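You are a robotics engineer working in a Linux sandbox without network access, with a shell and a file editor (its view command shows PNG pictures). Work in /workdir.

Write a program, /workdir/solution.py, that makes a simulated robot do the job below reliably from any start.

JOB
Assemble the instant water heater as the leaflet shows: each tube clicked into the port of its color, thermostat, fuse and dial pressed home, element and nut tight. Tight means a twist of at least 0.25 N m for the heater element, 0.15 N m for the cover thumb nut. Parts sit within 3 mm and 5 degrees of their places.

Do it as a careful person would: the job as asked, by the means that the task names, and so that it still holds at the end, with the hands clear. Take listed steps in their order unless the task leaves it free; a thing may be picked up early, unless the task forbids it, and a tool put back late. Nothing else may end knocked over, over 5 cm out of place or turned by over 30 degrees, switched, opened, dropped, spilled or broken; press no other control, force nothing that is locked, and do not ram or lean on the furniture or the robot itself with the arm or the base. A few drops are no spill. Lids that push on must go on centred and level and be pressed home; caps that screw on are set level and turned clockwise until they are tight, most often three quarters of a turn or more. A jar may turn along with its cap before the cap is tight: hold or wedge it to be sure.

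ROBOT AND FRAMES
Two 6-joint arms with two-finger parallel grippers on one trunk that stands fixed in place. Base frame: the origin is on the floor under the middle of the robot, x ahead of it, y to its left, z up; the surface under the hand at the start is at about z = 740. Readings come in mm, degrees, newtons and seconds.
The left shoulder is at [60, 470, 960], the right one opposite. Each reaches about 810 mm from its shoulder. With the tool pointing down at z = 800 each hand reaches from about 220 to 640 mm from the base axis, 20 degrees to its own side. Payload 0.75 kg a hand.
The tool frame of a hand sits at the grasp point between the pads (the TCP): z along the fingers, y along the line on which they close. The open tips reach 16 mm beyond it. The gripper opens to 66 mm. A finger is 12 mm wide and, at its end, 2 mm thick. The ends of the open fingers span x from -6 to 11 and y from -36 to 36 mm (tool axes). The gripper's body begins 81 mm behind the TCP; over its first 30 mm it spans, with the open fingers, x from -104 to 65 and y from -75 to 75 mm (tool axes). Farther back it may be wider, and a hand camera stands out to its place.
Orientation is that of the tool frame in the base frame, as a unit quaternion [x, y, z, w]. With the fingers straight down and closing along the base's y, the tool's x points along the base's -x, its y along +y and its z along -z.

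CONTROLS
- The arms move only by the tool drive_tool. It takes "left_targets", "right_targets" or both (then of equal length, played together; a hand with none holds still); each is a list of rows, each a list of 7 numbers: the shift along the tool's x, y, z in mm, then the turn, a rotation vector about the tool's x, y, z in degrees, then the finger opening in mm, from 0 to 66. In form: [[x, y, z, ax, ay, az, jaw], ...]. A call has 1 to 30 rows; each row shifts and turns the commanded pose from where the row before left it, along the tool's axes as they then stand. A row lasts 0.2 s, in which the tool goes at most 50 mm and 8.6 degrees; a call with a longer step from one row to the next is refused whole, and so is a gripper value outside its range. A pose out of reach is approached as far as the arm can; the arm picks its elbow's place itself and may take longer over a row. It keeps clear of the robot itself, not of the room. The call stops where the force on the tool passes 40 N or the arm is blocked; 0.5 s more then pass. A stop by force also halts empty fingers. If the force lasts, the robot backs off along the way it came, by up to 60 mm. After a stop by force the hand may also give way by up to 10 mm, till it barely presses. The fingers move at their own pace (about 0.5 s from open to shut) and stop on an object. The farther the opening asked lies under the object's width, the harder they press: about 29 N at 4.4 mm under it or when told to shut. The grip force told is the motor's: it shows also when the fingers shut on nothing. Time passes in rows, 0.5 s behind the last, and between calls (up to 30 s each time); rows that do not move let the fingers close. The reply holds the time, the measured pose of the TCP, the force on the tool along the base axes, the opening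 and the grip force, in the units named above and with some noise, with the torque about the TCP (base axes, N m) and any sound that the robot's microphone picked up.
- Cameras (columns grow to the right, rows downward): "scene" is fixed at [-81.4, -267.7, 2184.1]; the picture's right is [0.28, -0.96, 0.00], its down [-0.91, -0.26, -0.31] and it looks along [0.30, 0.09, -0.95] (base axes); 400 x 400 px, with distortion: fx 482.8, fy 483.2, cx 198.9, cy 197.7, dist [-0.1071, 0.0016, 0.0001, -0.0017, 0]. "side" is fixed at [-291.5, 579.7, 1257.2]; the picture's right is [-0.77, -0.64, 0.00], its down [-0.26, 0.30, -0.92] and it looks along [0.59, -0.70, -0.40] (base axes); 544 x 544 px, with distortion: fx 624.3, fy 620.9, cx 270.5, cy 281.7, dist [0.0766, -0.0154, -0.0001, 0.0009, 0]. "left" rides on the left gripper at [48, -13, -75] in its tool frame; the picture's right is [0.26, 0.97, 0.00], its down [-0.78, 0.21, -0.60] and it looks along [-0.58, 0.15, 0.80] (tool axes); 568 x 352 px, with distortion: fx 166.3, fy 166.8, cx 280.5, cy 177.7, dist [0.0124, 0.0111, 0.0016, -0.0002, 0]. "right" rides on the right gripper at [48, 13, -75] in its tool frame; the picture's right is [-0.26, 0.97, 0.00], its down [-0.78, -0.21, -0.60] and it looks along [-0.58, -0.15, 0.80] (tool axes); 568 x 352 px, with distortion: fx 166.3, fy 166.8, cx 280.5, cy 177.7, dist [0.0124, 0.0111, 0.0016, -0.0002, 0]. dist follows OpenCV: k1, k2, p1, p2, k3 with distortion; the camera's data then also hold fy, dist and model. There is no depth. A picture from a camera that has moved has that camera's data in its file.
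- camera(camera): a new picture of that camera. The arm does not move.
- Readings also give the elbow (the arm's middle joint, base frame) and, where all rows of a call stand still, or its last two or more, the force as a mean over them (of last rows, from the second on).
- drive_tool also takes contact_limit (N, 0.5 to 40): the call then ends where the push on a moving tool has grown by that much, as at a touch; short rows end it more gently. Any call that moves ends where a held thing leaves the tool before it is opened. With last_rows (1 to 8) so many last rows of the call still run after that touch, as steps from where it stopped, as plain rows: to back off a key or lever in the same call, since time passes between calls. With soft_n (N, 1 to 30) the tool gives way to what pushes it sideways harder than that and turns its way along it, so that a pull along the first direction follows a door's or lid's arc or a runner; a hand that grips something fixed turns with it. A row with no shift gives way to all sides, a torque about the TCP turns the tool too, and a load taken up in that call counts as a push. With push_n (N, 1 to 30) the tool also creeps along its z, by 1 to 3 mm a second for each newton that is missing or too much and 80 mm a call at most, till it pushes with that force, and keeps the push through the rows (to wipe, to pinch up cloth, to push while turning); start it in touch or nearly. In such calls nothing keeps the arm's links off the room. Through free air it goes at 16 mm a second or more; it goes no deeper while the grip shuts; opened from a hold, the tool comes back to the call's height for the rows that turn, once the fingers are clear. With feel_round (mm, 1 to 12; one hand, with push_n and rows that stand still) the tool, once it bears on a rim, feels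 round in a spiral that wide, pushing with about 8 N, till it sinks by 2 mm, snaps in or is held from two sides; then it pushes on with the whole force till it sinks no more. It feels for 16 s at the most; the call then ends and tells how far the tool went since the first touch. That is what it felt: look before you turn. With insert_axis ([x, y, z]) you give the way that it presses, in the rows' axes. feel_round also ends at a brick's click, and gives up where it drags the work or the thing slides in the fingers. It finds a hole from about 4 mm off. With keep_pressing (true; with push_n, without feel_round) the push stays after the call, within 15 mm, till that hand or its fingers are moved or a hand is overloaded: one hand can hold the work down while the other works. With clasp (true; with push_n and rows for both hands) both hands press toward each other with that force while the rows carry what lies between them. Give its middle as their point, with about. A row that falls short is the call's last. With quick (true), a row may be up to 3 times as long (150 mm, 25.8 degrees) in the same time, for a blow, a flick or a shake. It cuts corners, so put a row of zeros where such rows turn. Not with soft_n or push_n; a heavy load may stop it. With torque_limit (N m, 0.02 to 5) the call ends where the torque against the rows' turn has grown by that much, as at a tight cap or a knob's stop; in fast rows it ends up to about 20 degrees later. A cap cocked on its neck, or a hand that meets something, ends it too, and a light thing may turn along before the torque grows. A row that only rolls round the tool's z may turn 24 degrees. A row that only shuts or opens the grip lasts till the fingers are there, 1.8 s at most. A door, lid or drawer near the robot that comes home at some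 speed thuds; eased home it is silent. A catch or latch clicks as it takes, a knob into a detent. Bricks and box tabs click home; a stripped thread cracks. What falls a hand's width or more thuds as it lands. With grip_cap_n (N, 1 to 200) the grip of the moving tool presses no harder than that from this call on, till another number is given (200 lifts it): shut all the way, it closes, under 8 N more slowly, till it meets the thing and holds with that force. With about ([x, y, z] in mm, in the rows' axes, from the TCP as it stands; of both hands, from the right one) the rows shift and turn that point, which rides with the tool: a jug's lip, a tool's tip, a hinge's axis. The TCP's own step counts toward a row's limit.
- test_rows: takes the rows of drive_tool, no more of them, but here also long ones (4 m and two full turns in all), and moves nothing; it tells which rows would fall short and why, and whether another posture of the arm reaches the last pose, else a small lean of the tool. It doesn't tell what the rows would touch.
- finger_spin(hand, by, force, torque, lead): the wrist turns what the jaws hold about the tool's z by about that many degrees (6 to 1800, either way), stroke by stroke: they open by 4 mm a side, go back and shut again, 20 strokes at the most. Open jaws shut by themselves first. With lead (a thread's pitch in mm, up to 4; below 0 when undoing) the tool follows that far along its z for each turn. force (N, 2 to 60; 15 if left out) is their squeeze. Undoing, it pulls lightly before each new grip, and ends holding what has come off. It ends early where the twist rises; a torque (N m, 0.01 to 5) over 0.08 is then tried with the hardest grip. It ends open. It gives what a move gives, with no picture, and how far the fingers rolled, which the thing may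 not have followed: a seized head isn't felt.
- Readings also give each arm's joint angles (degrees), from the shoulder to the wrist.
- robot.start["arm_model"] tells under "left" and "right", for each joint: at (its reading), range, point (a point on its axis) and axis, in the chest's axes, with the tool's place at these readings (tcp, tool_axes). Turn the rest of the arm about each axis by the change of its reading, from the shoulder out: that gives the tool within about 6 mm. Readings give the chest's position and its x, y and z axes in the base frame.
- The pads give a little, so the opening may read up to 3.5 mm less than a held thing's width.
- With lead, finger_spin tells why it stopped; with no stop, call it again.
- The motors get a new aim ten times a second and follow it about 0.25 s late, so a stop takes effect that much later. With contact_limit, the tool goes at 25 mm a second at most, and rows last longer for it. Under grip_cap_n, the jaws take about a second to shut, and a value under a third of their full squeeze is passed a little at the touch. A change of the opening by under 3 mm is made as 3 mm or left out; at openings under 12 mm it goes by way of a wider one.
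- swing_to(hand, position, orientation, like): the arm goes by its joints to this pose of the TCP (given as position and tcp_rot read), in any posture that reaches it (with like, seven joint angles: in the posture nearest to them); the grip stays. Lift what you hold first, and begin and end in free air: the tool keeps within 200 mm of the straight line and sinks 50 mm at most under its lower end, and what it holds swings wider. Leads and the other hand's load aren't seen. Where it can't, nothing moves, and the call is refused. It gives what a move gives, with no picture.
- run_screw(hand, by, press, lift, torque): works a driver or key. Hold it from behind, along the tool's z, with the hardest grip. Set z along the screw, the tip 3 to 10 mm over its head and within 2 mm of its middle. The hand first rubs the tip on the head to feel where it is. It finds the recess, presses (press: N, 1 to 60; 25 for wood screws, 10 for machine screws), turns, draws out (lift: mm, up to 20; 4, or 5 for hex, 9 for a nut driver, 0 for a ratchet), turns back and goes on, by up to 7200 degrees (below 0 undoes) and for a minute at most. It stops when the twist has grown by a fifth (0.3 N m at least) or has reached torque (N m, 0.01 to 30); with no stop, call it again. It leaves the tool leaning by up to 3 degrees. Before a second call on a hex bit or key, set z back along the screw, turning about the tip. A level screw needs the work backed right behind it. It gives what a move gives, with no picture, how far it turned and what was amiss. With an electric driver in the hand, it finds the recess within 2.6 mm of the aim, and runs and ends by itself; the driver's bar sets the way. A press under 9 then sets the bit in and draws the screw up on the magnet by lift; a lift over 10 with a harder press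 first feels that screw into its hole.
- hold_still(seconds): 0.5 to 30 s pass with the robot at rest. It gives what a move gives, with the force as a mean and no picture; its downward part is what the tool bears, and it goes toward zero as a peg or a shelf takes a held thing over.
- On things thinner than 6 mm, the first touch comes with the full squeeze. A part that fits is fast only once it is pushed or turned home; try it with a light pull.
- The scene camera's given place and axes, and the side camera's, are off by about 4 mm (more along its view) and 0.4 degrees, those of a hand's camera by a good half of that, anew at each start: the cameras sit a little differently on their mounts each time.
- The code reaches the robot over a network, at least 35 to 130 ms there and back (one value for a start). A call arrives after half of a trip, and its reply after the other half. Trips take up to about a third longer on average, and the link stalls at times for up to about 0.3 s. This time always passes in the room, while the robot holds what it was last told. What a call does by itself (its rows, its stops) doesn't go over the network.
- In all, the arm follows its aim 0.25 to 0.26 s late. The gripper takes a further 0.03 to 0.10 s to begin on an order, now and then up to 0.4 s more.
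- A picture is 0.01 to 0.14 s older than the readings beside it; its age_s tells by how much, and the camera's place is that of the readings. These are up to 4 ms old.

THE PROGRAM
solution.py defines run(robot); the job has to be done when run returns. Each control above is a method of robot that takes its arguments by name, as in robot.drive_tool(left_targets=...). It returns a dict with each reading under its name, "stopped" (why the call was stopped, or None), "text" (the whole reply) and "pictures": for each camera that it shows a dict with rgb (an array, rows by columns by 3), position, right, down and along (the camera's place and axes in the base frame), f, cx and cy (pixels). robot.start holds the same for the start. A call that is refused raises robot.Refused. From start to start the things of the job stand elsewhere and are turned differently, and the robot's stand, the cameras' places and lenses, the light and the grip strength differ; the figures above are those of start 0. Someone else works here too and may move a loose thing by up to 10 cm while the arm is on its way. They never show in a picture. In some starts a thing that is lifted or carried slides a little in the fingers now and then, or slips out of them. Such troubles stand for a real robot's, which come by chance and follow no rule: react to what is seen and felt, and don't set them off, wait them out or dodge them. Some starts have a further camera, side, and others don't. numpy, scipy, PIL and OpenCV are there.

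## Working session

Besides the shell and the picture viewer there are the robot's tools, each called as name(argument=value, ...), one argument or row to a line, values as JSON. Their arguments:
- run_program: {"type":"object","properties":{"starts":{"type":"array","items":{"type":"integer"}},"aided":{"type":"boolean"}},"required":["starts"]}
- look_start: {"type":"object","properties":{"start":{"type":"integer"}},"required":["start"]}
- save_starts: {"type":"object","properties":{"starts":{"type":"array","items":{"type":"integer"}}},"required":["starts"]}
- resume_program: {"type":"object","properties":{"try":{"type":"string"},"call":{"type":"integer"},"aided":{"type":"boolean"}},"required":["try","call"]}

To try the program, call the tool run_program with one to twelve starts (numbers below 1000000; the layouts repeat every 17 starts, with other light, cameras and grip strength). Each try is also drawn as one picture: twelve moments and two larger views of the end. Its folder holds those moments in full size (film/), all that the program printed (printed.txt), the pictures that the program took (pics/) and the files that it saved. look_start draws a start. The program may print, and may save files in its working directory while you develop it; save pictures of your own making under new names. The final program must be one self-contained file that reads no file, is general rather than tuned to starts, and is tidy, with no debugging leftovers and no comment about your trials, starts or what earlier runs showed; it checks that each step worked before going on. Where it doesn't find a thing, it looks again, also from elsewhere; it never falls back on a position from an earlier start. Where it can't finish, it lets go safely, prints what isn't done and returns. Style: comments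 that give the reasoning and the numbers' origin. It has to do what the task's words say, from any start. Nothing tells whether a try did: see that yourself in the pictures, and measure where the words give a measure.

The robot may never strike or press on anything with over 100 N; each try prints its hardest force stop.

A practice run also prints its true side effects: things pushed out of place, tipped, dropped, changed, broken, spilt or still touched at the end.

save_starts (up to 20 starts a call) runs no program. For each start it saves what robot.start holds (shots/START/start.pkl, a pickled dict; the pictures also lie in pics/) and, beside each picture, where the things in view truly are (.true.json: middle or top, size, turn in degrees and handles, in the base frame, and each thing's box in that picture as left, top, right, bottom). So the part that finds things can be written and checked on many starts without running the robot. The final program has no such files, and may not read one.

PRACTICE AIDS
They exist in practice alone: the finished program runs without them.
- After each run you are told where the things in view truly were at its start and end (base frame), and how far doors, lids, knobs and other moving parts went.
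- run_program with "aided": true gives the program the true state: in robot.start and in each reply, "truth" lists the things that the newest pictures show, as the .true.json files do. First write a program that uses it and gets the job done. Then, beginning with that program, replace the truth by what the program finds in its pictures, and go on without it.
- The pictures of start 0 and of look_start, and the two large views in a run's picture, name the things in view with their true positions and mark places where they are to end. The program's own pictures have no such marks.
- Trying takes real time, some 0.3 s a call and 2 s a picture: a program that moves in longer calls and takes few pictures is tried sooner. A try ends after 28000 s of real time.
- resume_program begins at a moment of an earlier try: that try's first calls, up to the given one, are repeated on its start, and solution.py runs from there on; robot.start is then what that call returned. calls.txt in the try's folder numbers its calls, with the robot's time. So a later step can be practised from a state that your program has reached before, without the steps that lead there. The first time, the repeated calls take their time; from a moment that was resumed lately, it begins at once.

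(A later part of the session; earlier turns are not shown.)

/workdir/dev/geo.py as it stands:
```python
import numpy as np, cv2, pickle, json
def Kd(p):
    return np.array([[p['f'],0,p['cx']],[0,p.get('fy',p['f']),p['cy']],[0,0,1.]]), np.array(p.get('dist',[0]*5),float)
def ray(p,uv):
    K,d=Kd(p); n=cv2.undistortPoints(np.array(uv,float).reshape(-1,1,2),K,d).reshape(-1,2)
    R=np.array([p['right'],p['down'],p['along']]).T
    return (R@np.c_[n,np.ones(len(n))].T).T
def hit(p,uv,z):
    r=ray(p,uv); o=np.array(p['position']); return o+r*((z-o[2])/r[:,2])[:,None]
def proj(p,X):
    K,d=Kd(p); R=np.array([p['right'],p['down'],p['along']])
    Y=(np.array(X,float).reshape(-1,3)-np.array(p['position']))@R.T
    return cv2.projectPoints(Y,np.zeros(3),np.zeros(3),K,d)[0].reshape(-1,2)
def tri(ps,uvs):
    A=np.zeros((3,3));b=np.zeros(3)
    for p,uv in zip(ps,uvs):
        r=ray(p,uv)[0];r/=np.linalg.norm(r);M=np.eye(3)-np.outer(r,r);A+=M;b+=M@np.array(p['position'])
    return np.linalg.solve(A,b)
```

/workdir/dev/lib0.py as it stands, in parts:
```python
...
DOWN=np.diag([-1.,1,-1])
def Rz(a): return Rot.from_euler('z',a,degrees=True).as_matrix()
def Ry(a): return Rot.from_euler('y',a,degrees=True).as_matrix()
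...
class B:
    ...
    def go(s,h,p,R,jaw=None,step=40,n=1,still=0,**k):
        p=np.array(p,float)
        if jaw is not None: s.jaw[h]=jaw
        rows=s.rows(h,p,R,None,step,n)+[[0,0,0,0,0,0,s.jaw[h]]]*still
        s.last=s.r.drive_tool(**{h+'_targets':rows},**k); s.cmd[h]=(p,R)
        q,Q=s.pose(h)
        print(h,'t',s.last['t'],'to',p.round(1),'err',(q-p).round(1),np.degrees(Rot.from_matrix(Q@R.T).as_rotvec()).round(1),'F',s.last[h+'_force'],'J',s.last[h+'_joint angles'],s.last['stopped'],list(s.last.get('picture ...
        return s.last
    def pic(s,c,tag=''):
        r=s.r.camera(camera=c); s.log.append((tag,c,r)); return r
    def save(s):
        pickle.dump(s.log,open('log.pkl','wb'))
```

View /workdir/v/a.png

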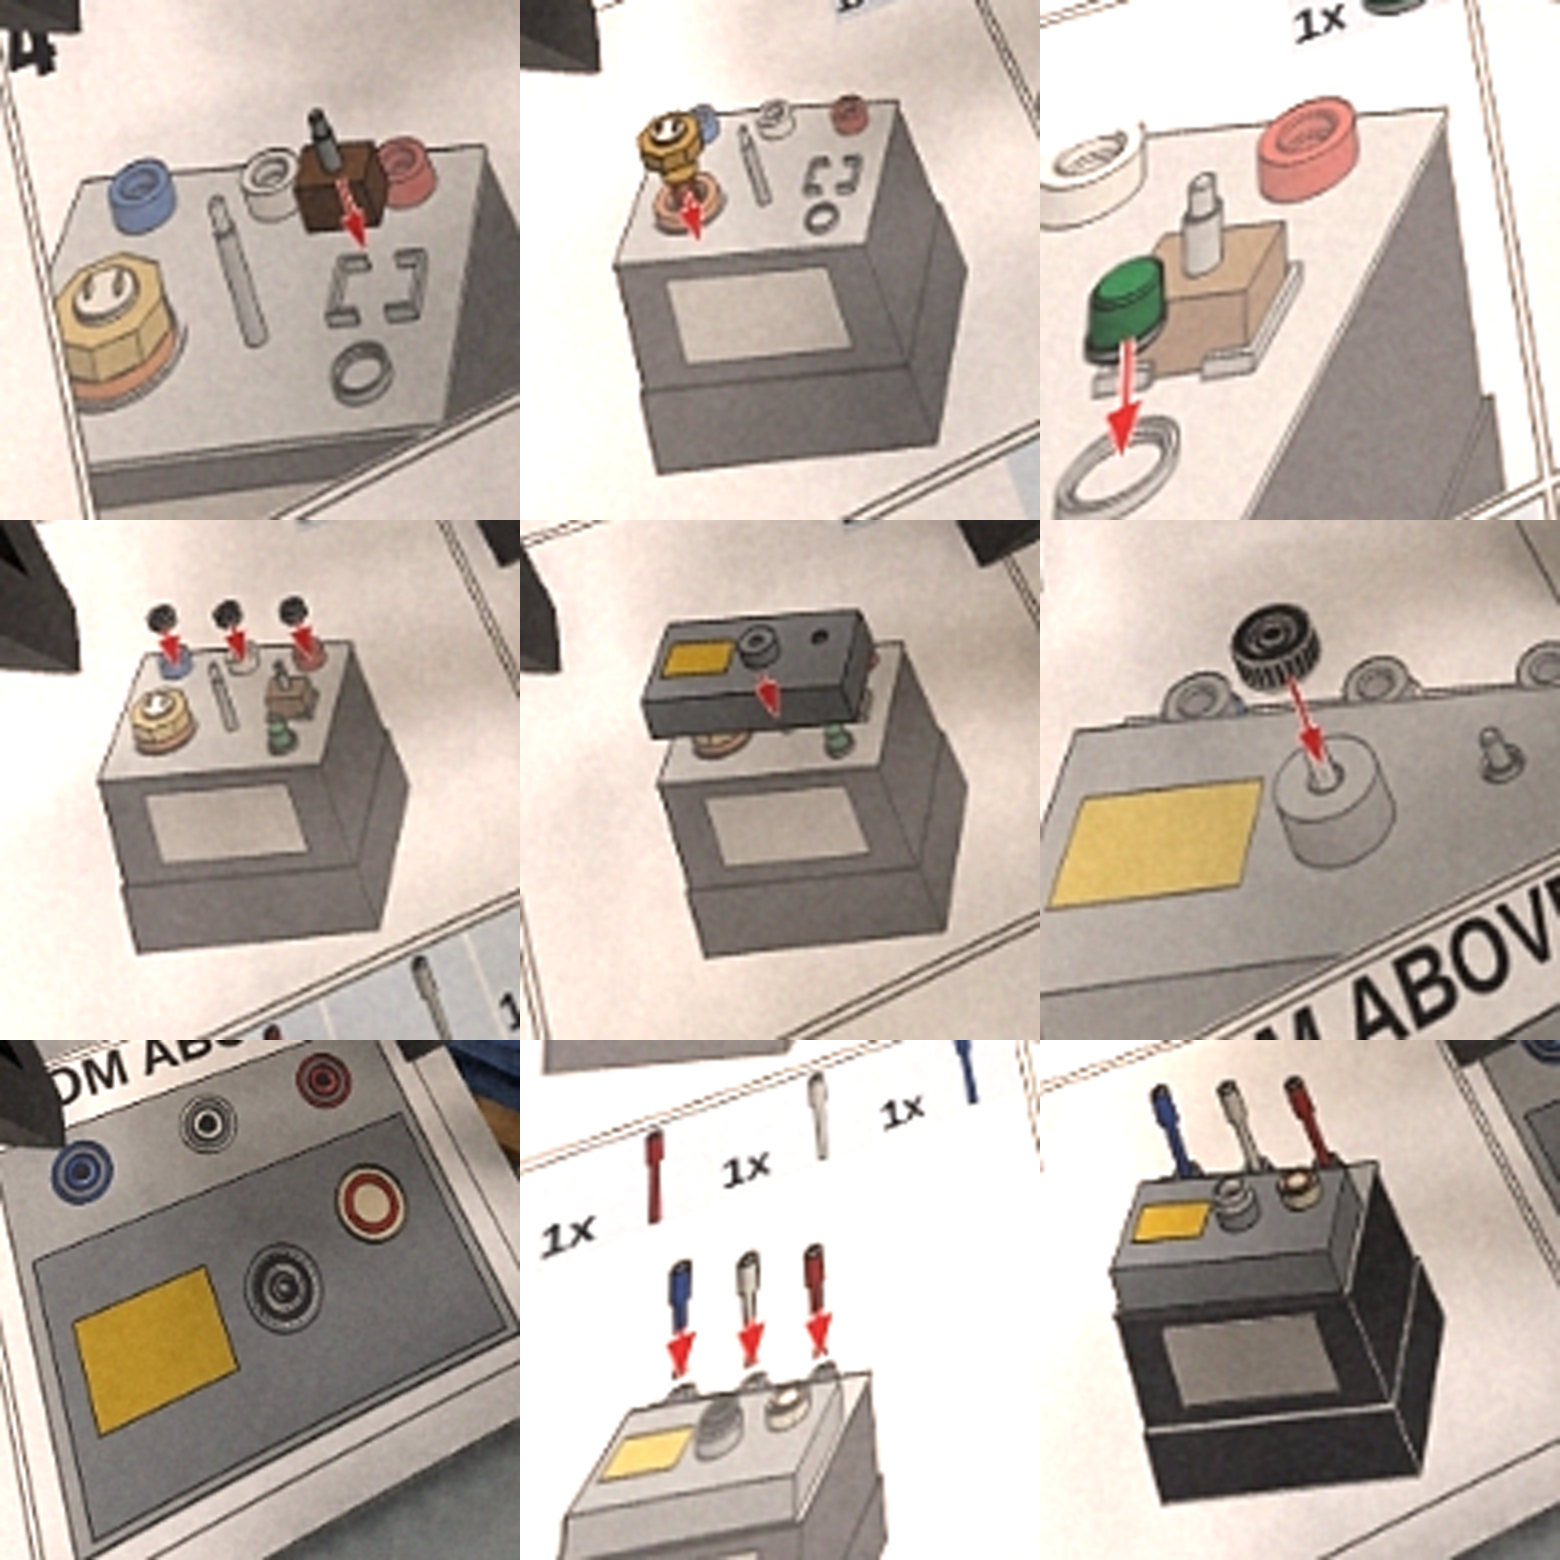

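```bash
cd /workdir; cat dev/lib0.py > solution.py; cat >> solution.py <<'E'
def run(robot):
    b=B(robot)
    T={}
    for t in robot.start['truth']: T[t['name']]=np.array(t['centre'])
    b.go('left',[300,250,1000],DOWN)
    b.pic('scene')
    h='right'
    c=T['instant heater case']
    for yaw,off,z in [(0,(0,0),1000),(0,(30,0),965),(45,(20,20),965),(90,(0,30),965),(135,(-20,20),965),(0,(30,0),965),(-60,(20,-20),965),(-60,(20,-60),965),(0,(-50,0),965)]:
        b.go(h,[c[0]+off[0],c[1]+off[1],z],Rz(yaw)@DOWN,still=2); b.pic(h,f'case{yaw}')
    b.go(h,[300,-300,965],DOWN)
    for name,p,z in [('collet',(355,-334),785),('nut',(275,-284),785),('dial',(275,-384),785),('tube',(455,-334),875)]:
        for dx,tilt in [(15,0),(-20,15)]:
            b.go(h,[p[0]+dx,p[1],z+30],Ry(-tilt)@DOWN)
            b.go(h,[p[0]+dx,p[1],z],Ry(-tilt)@DOWN,still=2); b.pic(h,name)
        b.go(h,[p[0],p[1],900],DOWN)
    h='left'
    for name,z in [('heater gasket',790),('thermal fuse',790),('thermostat',825),('heater element',865),('wiring cover',830)]:
        p=T[name]
        b.go(h,[p[0],p[1],900],DOWN)
        for dx,tilt,yaw in [(15,0,0),(-20,15,0),(0,0,-90)]:
            b.go(h,[p[0]+dx,p[1],z+30],Rz(yaw)@Ry(-tilt)@DOWN)
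            b.go(h,[p[0]+dx,p[1],z],Rz(yaw)@Ry(-tilt)@DOWN,still=2); b.pic(h,name)
        b.go(h,[p[0],p[1],900],DOWN)
    b.save()
E
```

```text
(no output)
```

run_program(
  starts=[0],
  aided=true,
)

```text
start 0: the program ran to its end; ended at 117 s after 104 calls; force stops 0; side effects: none; picture: runs/003_start0/film.png
truly, at the start (base frame, mm): instant heater case middle [368.0, -94.0, 839.0], turned 16.0 degrees; heater gasket middle [275.0, 240.0, 748.0], turned -79.0 degrees; port collet middle [355.0, -264.0, 751.0], turned -90.0 degrees; port collet middle [355.0, -334.0, 751.0], turned -90.0 degrees; port collet middle [355.0, -404.0, 751.0], turned -90.0 degrees; wiring cover middle [475.0, 209.0, 768.0], turned -79.0 degrees; heater element middle [308.0, 103.0, 790.0], turned -79.0 degrees; thermostat middle [294.0, 172.0, 766.0], turned -79.0 degrees; thermal fuse middle [348.0, 254.0, 752.0], turned -79.0 degrees; cover thumb nut middle [275.0, -284.0, 750.0], turned -90.0 degrees; thermostat dial middle [275.0, -384.0, 751.0], turned -90.0 degrees; blue inlet tube middle [455.0, -264.0, 794.0], turned -90.0 degrees; white vent tube middle [455.0, -334.0, 794.0], turned -90.0 degrees; red outlet tube middle [455.0, -404.0, 794.0], turned -90.0 degrees; tube tray middle [375.0, -334.0, 757.0], turned -90.0 degrees; heater tray middle [392.0, 192.0, 778.0], turned -79.0 degrees
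truly, at the end (base frame, mm): instant heater case middle [368.0, -94.0, 839.0], turned 16.0 degrees; heater gasket middle [275.0, 240.0, 748.0], turned -79.0 degrees; port collet middle [355.0, -264.0, 751.0], turned -90.0 degrees; port collet middle [355.0, -334.0, 751.0], turned -90.0 degrees; port collet middle [355.0, -404.0, 751.0], turned -90.0 degrees; wiring cover middle [475.0, 209.0, 768.0], turned -79.0 degrees; heater element middle [308.0, 103.0, 790.0], turned -79.0 degrees; thermostat middle [294.0, 172.0, 766.0], turned -79.0 degrees; thermal fuse middle [348.0, 254.0, 752.0], turned -79.0 degrees; cover thumb nut middle [275.0, -284.0, 750.0], turned -90.0 degrees; thermostat dial middle [275.0, -384.0, 751.0], turned -90.0 degrees; blue inlet tube middle [455.0, -264.0, 794.0], turned -90.0 degrees; white vent tube middle [455.0, -334.0, 794.0], turned -90.0 degrees; red outlet tube middle [455.0, -404.0, 794.0], turned -90.0 degrees; heater tray middle [392.0, 192.0, 778.0], turned -79.0 degrees; tube tray middle [375.0, -334.0, 757.0], turned -90.0 degrees
 -0.5  0.2] F [-0.1, -0.8, 3.7] J [52.1, 18.0, 0.0, 112.4, 0.4, 48.4, -38.1] None []
left t 91.0 to [294. 172. 900.] err [-4.5  2.  -5.1] [ 0.2  0.7 -0.6] F [0.8, -0.2, -5.7] J [52.0, 11.1, 0.0, 108.6, 0.4, 61.1, 51.2] None []
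left t 92.0 to [308. 103. 900.] err [-0.7  3.8  3.1] [-0.5  0.1  0. ] F [-4.2, 8.4, -0.5] J [55.6, 20.7, 0.0, 92.3, 0.4, 66.7, 55.4] None []
left t 92.8 to [323. 103. 895.] err [-3.   0.9  3.4] [-0.5  0.1  0.3] F [-5.8, 7.7, -1.3] J [54.5, 22.7, 0.0, 89.9, 0.4, 67.0, 54.6] None []
left t 94.0 to [323. 103. 865.] err [-0.1 -2.8  7.5] [-1.  -0.3  0.3] F [-0.1, -1.7, 3.1] J [54.5, 25.2, 0.0, 91.3, 0.4, 62.5, 54.5] None []
left t 95.1 to [288. 103. 895.] err [ 0.7 -1.6 -2.4] [0.2 0.6 0.3] F [5.0, -9.1, -1.5] J [64.1, 17.4, 0.0, 101.0, -15.6, 56.5, 72.4] None []
left t 96.3 to [288. 103. 865.] err [ 1.8 -1.4  6.9] [-0.8 -0.2  0.2] F [0.5, -0.6, 2.9] J [64.2, 18.8, 0.0, 103.5, -17.1, 51.6, 74.4] None []
left t 99.3 to [308. 103. 895.] err [-3.1  1.6  2.8] [-0.2 -0.   0.6] F [-6.4, 8.2, -0.6] J [56.1, 21.3, 0.0, 92.3, 0.2, 66.2, -33.4] None []
left t 100.5 to [308. 103. 865.] err [ 0.2 -3.3  7.5] [-1.  -0.3  0.6] F [0.6, -0.3, 4.2] J [56.1, 23.9, 0.0, 93.4, 0.2, 61.8, -33.5] None []
left t 103.6 to [308. 103. 900.] err [-3.2  2.4 -8.2] [ 0.8  0.6 -0.3] F [0.3, -0.2, -5.4] J [56.1, 22.3, 0.0, 91.9, 0.1, 66.8, 55.6] None []
left t 105.2 to [475. 209. 900.] err [-3.2  2.   0.4] [-0.6  0.5  0.6] F [-9.4, 5.3, 0.4] J [31.9, 29.8, 0.0, 77.8, 0.7, 72.5, 32.2] None []
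left t 106.1 to [490. 209. 860.] err [-6.2 -1.4  0.3] [-0.5  0.6  0.1] F [-10.0, 5.8, 0.9] J [31.5, 35.0, 0.0, 76.8, 0.8, 68.5, 31.3] None []
left t 107.3 to [490. 209. 830.] err [-1.2 -4.4  4.8] [-1.  -0.2  0.1] F [0.7, -1.2, 2.6] J [31.5, 37.6, 0.0, 77.5, 0.8, 64.4, 31.2] None []
left t 108.4 to [455. 209. 860.] err [-1.6 -0.6 -4.7] [-0.1  1.4  0.2] F [8.8, -5.3, -2.0] J [37.0, 24.7, 0.0, 97.2, -10.8, 47.8, 43.8] None []
left t 109.6 to [455. 209. 830.] err [ 0.5 -1.4  6.3] [-0.8  0.2  0.2] F [2.1, -0.6, 3.2] J [37.0, 26.3, 0.0, 99.0, -12.0, 43.0, 45.3] None []
left t 112.6 to [475. 209. 860.] err [-4.8 -2.1  1.8] [-0.7  0.2  0.5] F [-9.3, 4.5, 0.5] J [32.4, 32.6, 0.0, 80.8, 0.8, 66.5, -57.5] None []
left t 113.8 to [475. 209. 830.] err [-0.4 -4.7  6.1] [-1.  -0.2  0.3] F [1.2, -1.6, 3.7] J [32.4, 35.3, 0.0, 81.4, 0.8, 62.6, -57.6] None []
left t 116.9 to [475. 209. 900.] err [ -6.1  -0.7 -11.7] [ 0.   1.5 -0.5] F [0.1, -2.2, -4.3] J [32.3, 31.2, 0.0, 77.8, 0.8, 72.3, 31.5] None []
```

```bash
cd /workdir; cat > dev/sheet.py <<'E'
import sys,pickle,cv2,numpy as np,glob
def sheet(ims,cols,out='/workdir/v/a.png'):
    h=max(i.shape[0] for i in ims);w=max(i.shape[1] for i in ims)
    ims=[np.pad(i,((0,h-i.shape[0]),(0,w-i.shape[1]),(0,0))) for i in ims]
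    while len(ims)%cols: ims.append(np.zeros_like(ims[0]))
    g=np.vstack([np.hstack(ims[r*cols:(r+1)*cols]) for r in range(len(ims)//cols)])
    cv2.imwrite(out,g[...,::-1])
def crop(im,x,y,w,h,s,tag='',gain=1.):
    a=cv2.resize(np.clip(im[y:y+h,x:x+w]*gain,0,255).astype('uint8'),None,fx=s,fy=s,interpolation=cv2.INTER_CUBIC)
    cv2.putText(a,tag,(4,16),0,0.55,(255,0,255),2); return a
E
cd dev; python3 -c "
from sheet import *
L=pickle.load(open(sorted(glob.glob('../runs/*'))[-1]+'/log.pkl','rb'))
sheet([crop(r['pictures'][c]['rgb'],130,0,320,260,1.6,f'{i} {t}') for i,(t,c,r) in enumerate(L) if t.startswith('case')],3)
"
```

```text
(no output)
```

View /workdir/v/a.png

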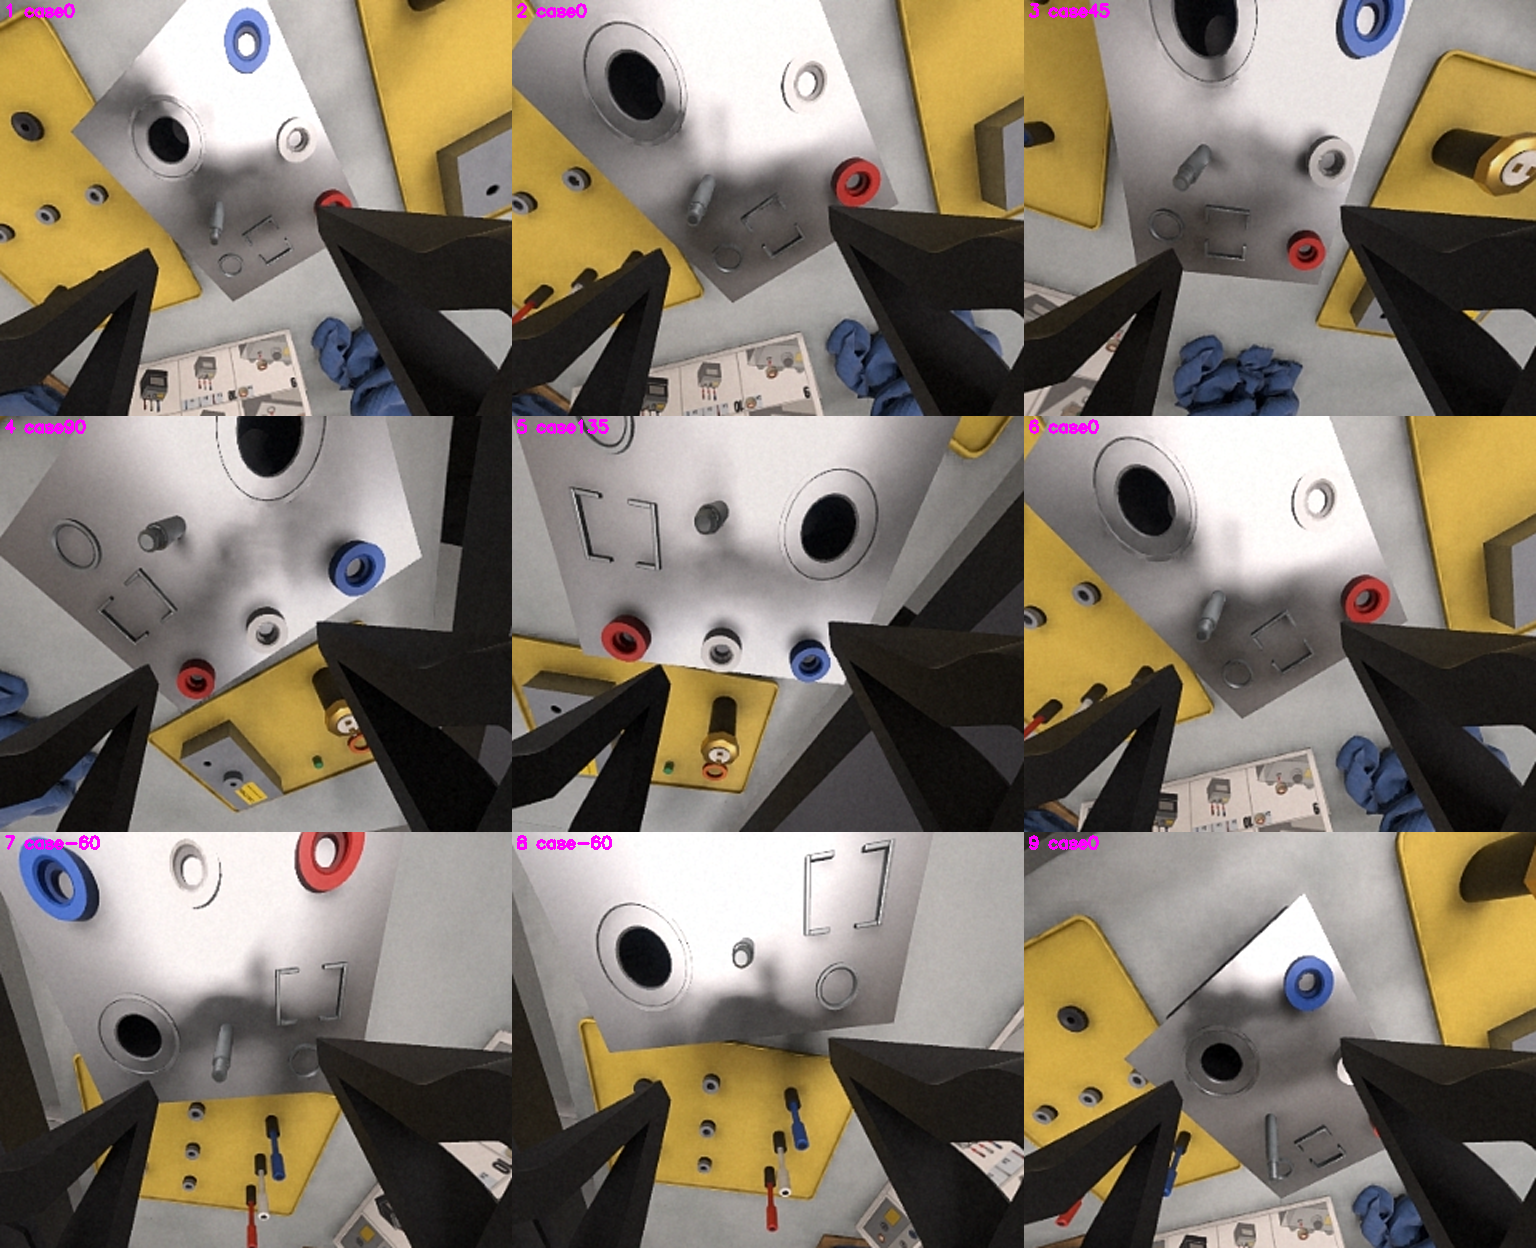

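```bash
cd /workdir/dev; python3 -c "
from sheet import *
L=pickle.load(open(sorted(glob.glob('../runs/*'))[-1]+'/log.pkl','rb'))
ims=[]
for i,(t,c,r) in enumerate(L):
    if t.startswith('case') or c=='scene' or 'cover' in t: continue
    tr=[x for x in r['truth'] if t in x['name'] and 'box' in x and 'tray' not in x['name'] and not (t=='thermostat' and 'dial' in x['name'])]
    x=min(tr,key=lambda x:np.hypot((x['box'][0]+x['box'][2])/2-284,(x['box'][1]+x['box'][3])/2-130))
    b=x['box'];cx=(b[0]+b[2])//2;cy=(b[1]+b[3])//2
    w=100 if ('element' in t or 'tube' in t or 'gasket' in t) else 60
    im=np.pad(r['pictures'][c]['rgb'],((60,60),(60,60),(0,0)))
    ims.append(crop(im,cx+60-w//2,cy+60-w//2,w,w,300/w,f'{i} {t}',1.2))
sheet(ims,5)
sheet([crop(r['pictures'][c]['rgb'],130,0,320,260,1.6,f'{i} {t}') for i,(t,c,r) in enumerate(L) if 'cover' in t],3,'../v/b.png')
"
```

```text
Traceback (most recent call last):
  File "<string>", line 8, in <module>
    x=min(tr,key=lambda x:np.hypot((x['box'][0]+x['box'][2])/2-284,(x['box'][1]+x['box'][3])/2-130))
ValueError: min() iterable argument is empty
```

View /workdir/v/a.png

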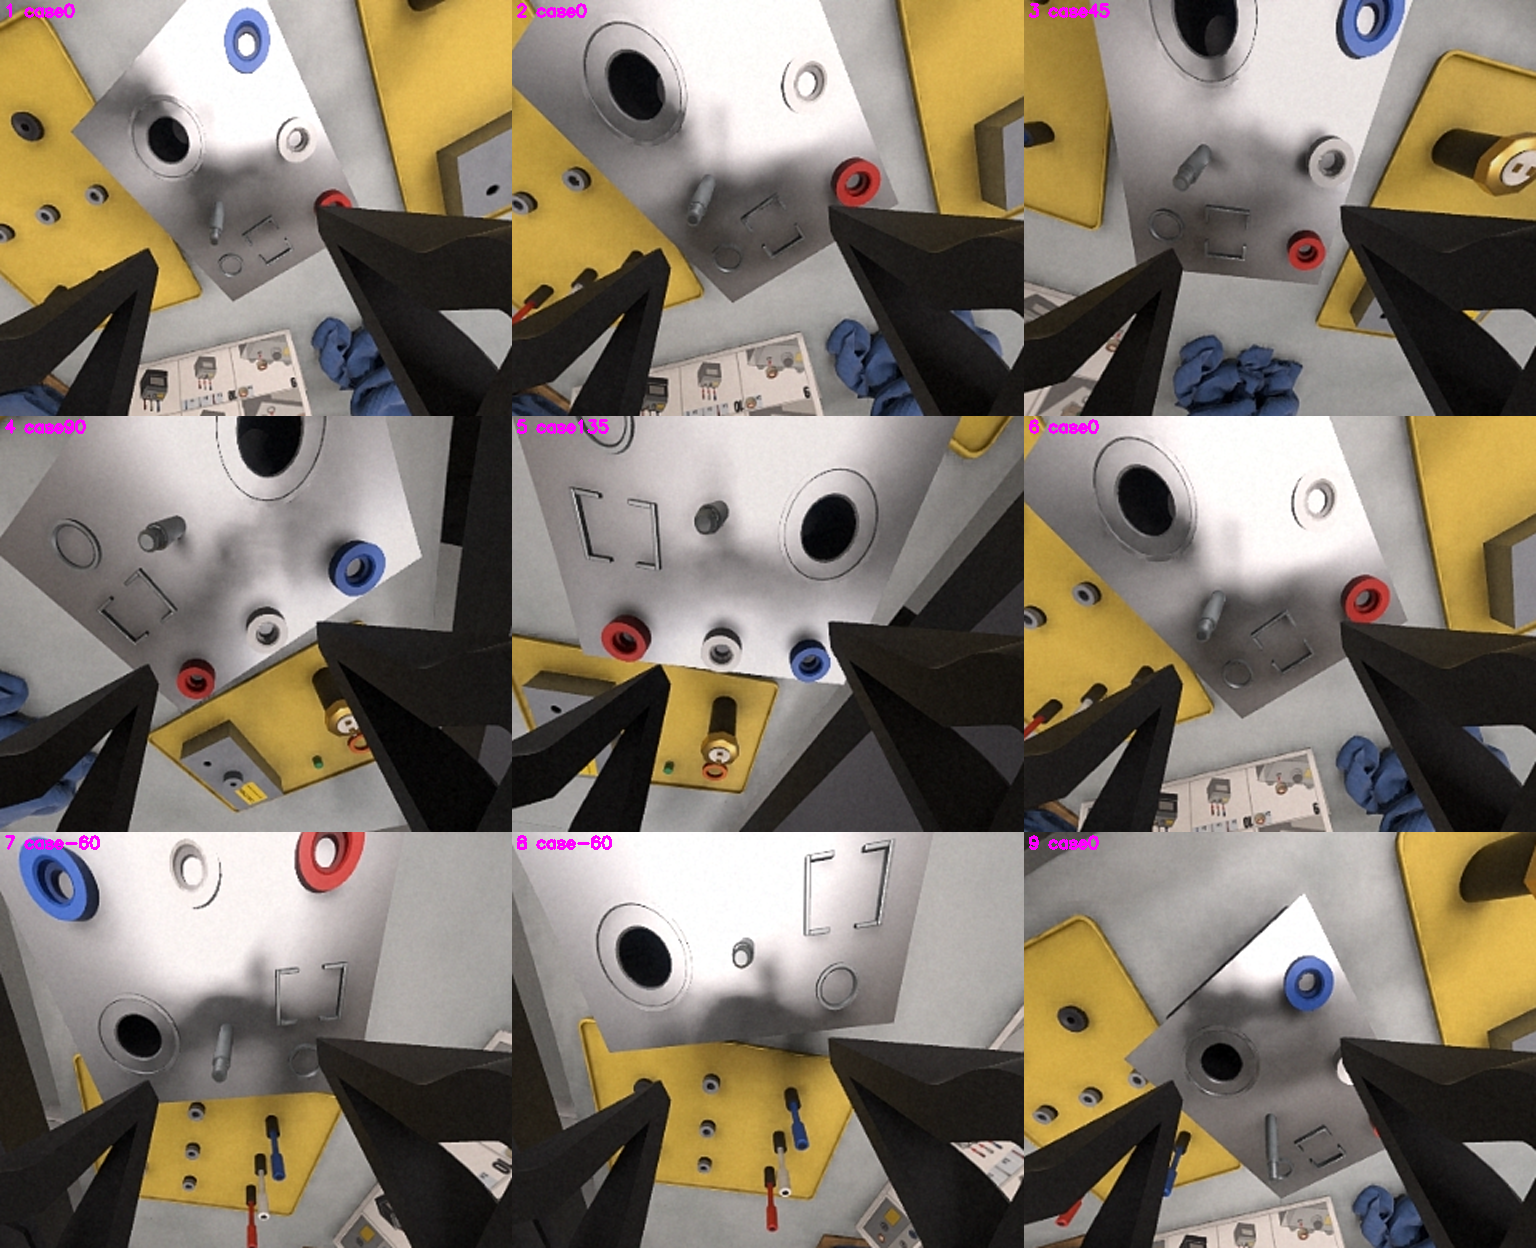

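View /workdir/v/b.png

```text
The path /workdir/v/b.png does not exist. Please provide a valid path.
```

```bash
cd /workdir/dev; python3 -c "
from sheet import *
from geo import *
L=pickle.load(open(sorted(glob.glob('../runs/*'))[-1]+'/log.pkl','rb'))
ims=[]
print(L[11][2]['truth'][:2])
for i,(t,c,r) in enumerate(L):
    if t.startswith('case') or c=='scene' or 'cover' in t: continue
    tr=[x for x in r['truth'] if t in x['name'] and 'tray' not in x['name'] and not (t=='thermostat' and 'dial' in x['name'])]
    if not tr: print(i,t);continue
    uv=min([proj(r['pictures'][c],x['centre'])[0] for x in tr],key=lambda u:np.hypot(u[0]-284,u[1]-130))
    cx,cy=map(int,uv)
    w=120 if ('element' in t or 'tube' in t or 'gasket' in t) else 75
    im=np.pad(r['pictures'][c]['rgb'],((90,90),(90,90),(0,0)))
    ims.append(crop(im,cx+90-w//2,cy+90-w//2,w,w,300/w,f'{i} {t}',1.2))
sheet(ims,5)
sheet([crop(r['pictures'][c]['rgb'],130,0,320,260,1.6,f'{i} {t}') for i,(t,c,r) in enumerate(L) if 'cover' in t],3,'../v/b.png')
"
```

```text
[{'name': 'instant heater case', 'centre': [368.0, -94.0, 839.0], 'size': [174.0, 134.0, 199.0], 'yaw': 16.0, 'tilt': 0, 'foot_top_z': [740.0, 939.0]}, {'name': 'heater gasket', 'centre': [275.0, 240.0, 748.0], 'size': [42.0, 42.0, 8.0], 'yaw': -79.0, 'tilt': 0, 'foot_top_z': [744.0, 752.0]}]
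```

View /workdir/v/a.png

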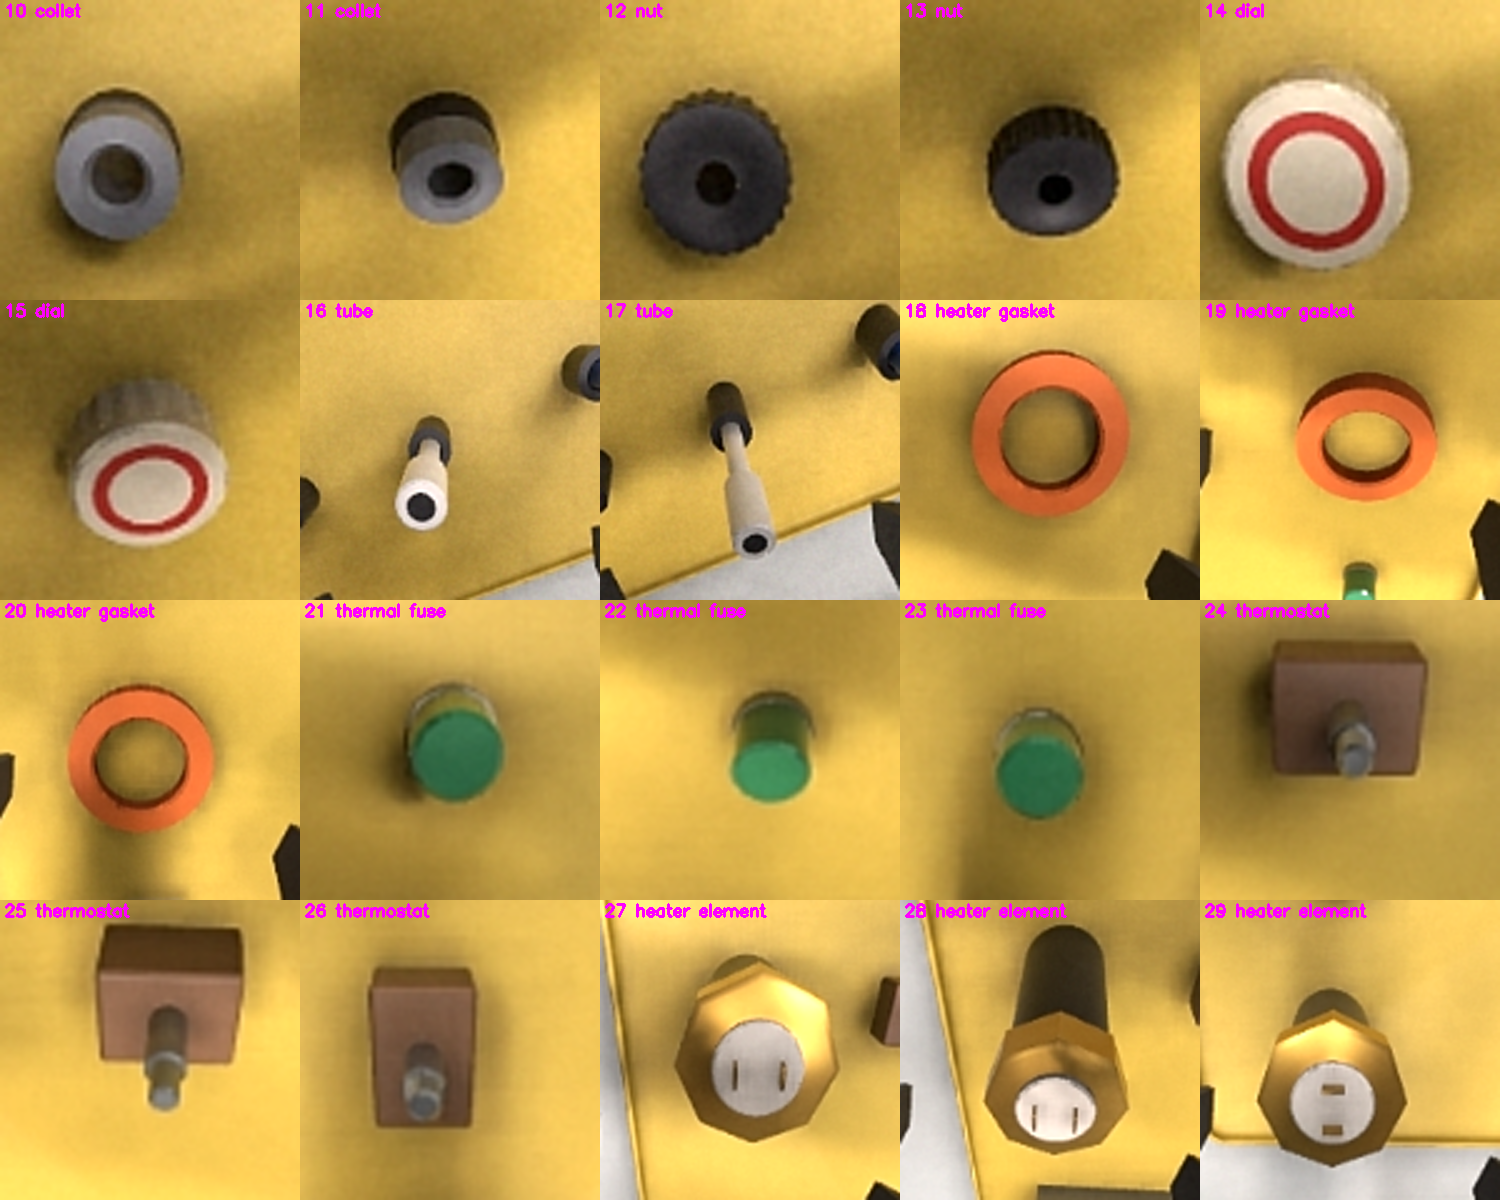

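View /workdir/v/b.png

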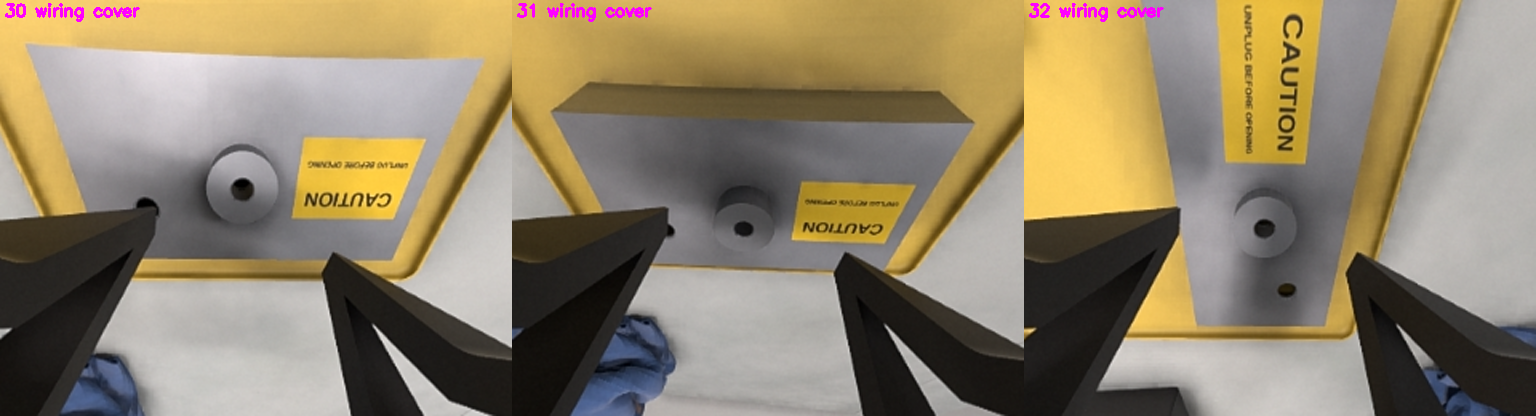

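```bash
cd /workdir/dev; python3 -c "
from geo import *
from scipy.optimize import least_squares
from scipy.spatial.transform import Rotation as Rot
L=pickle.load(open('../runs/003_start0/log.pkl','rb'))
# rough hand-picked points (sheet px) -> image px
def P(i,x,y):
    k=i-1; return ((x-512*(k%3))/1.6+130-0.19,(y-416*(k//3))/1.6-0.19)
obs={'blue':[(1,247,40),(3,1372,18),(4,357,570),(5,810,663),(7,55,878),(9,1308,984)],
'white':[(1,296,141),(2,806,84),(3,1330,161),(4,266,632),(5,722,652),(6,1317,502),(7,192,866)],
'red':[(2,857,183),(3,1307,252),(4,196,682),(5,625,641),(6,1367,600)],
'hole':[(1,168,139),(2,636,84),(5,829,526),(6,1146,500),(7,138,1035),(8,644,957),(9,1221,1062)],
'stud':[(1,215,238),(2,695,217),(3,1184,182),(4,149,542),(5,705,522),(6,1204,633),(7,220,1076),(8,742,958),(9,1274,1174)],
'fuse':[(1,231,265),(2,728,259),(3,1166,225),(4,76,544),(6,1236,673),(7,304,1061),(8,837,986)],
'th':[(1,266,240),(2,773,226),(3,1227,232),(4,139,605),(5,618,528),(6,1282,642),(7,310,994),(8,847,886),(9,1320,1146)],
'c++':[(3,1318,284),(6,1407,622),(2,897,204)],'c+-':[(1,233,301),(2,731,301),(3,1137,270),(6,1242,717),(8,894,1022),(9,1281,1198),(4,-1,551)],'c--':[(1,72,131),(7,152,1101),(8,610,1052),(9,1124,1059)],'c-+':[(4,421,556),(9,1304,894)]}
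names=list(obs)
X0={n:tri([L[i][2]['pictures']['right'] for i,_,_ in o],[P(*q) for q in o]) for n,o in obs.items()}
c,s=np.cos(np.radians(16)),np.sin(np.radians(16));Rc=np.array([[c,-s,0],[s,c,0],[0,0,1]])
for n in names: print(n,(Rc.T@(X0[n]-[368,-94,740])).round(1))
def res(x,show=False):
    r=[];X=x[54:].reshape(-1,3)
    for j,n in enumerate(names):
        for q in obs[n]:
            i=q[0];p=dict(L[i][2]['pictures']['right']);d=x[6*(i-1):6*i];R=Rot.from_rotvec(d[3:]).as_matrix()
            p['position']=p['position']+d[:3]
            for k in('right','down','along'):p[k]=R@p[k]
            r+=list(proj(p,X[j])[0]-P(*q))
    d=x[:54].reshape(9,6)
    r+=list((d[:,:3]*0.02).ravel())+list((d[:,3:]*0.3).ravel())
    XC=(X-[368,-94,740])@Rc
    r+=list(5*(XC[7:,2]-XC[7:,2].mean()))+[5*XC[7:,0].mean(),5*XC[7:,1].mean(),5*(XC[7,1]-XC[10,1]),5*(XC[4,2]-199)]
    if show:
        for n,v in zip(names,XC):print(n,v.round(1))
        print(np.c_[d[:,:3],np.degrees(d[:,3:])].round(1))
    return np.array(r)
x=least_squares(res,np.r_[np.zeros(54),np.array([X0[n] for n in names]).ravel()],loss='soft_l1').x
print(np.std(res(x,True)))
"
```

```text
blue [-53.4  35.7 148.3]
white [ -1.9  34.7 162.4]
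red [ 44.5  37.2 169. ]
hole [-42.4 -29.2 145.9]
stud [  7.8 -21.8 203.5]
fuse [ 44.8 -38.3 167.7]
th [ 48.   -7.3 152.2]
c++ [ 66.6  53.  160.1]
c+- [ 76.9 -55.9 162.5]
c-- [-72.  -82.5 135.3]
c-+ [-86.4  54.6 124.1]
blue [-48.8  44.1 158.6]
white [  1.8  44.  156.2]
red [ 52.   46.1 153.2]
hole [-41.2 -19.2 149. ]
stud [ 11.8 -16.6 199. ]
fuse [ 49.6 -37.9 150.2]
th [ 49.7  -3.4 146.6]
c++ [ 75.   59.7 151.1]
c+- [ 78.6 -55.3 151.1]
c-- [-75.5 -64.2 151.1]
c-+ [-78.2  59.7 151.1]
[[15.5 12.5 -0.4 -0.2  4.2 -3.7]
 [ 9.8 10.9  0.4  0.1  3.4 -3.7]
 [ 7.6  8.4  0.6  0.9  4.6 -4. ]
 [ 1.5  6.1  0.4  0.1  3.7 -3.9]
 [ 5.6  1.6 -3.9  0.4  5.7 -4.1]
 [ 9.3 12.1  0.3 -0.4  3.3 -3.7]
 [14.  13.1 -3.5 -3.5  4.  -4. ]
 [14.5 12.  -3.3 -1.6  3.5 -3.9]
 [14.7  9.   5.9  0.3  3.6 -4.3]]
1.8277194258124614
```

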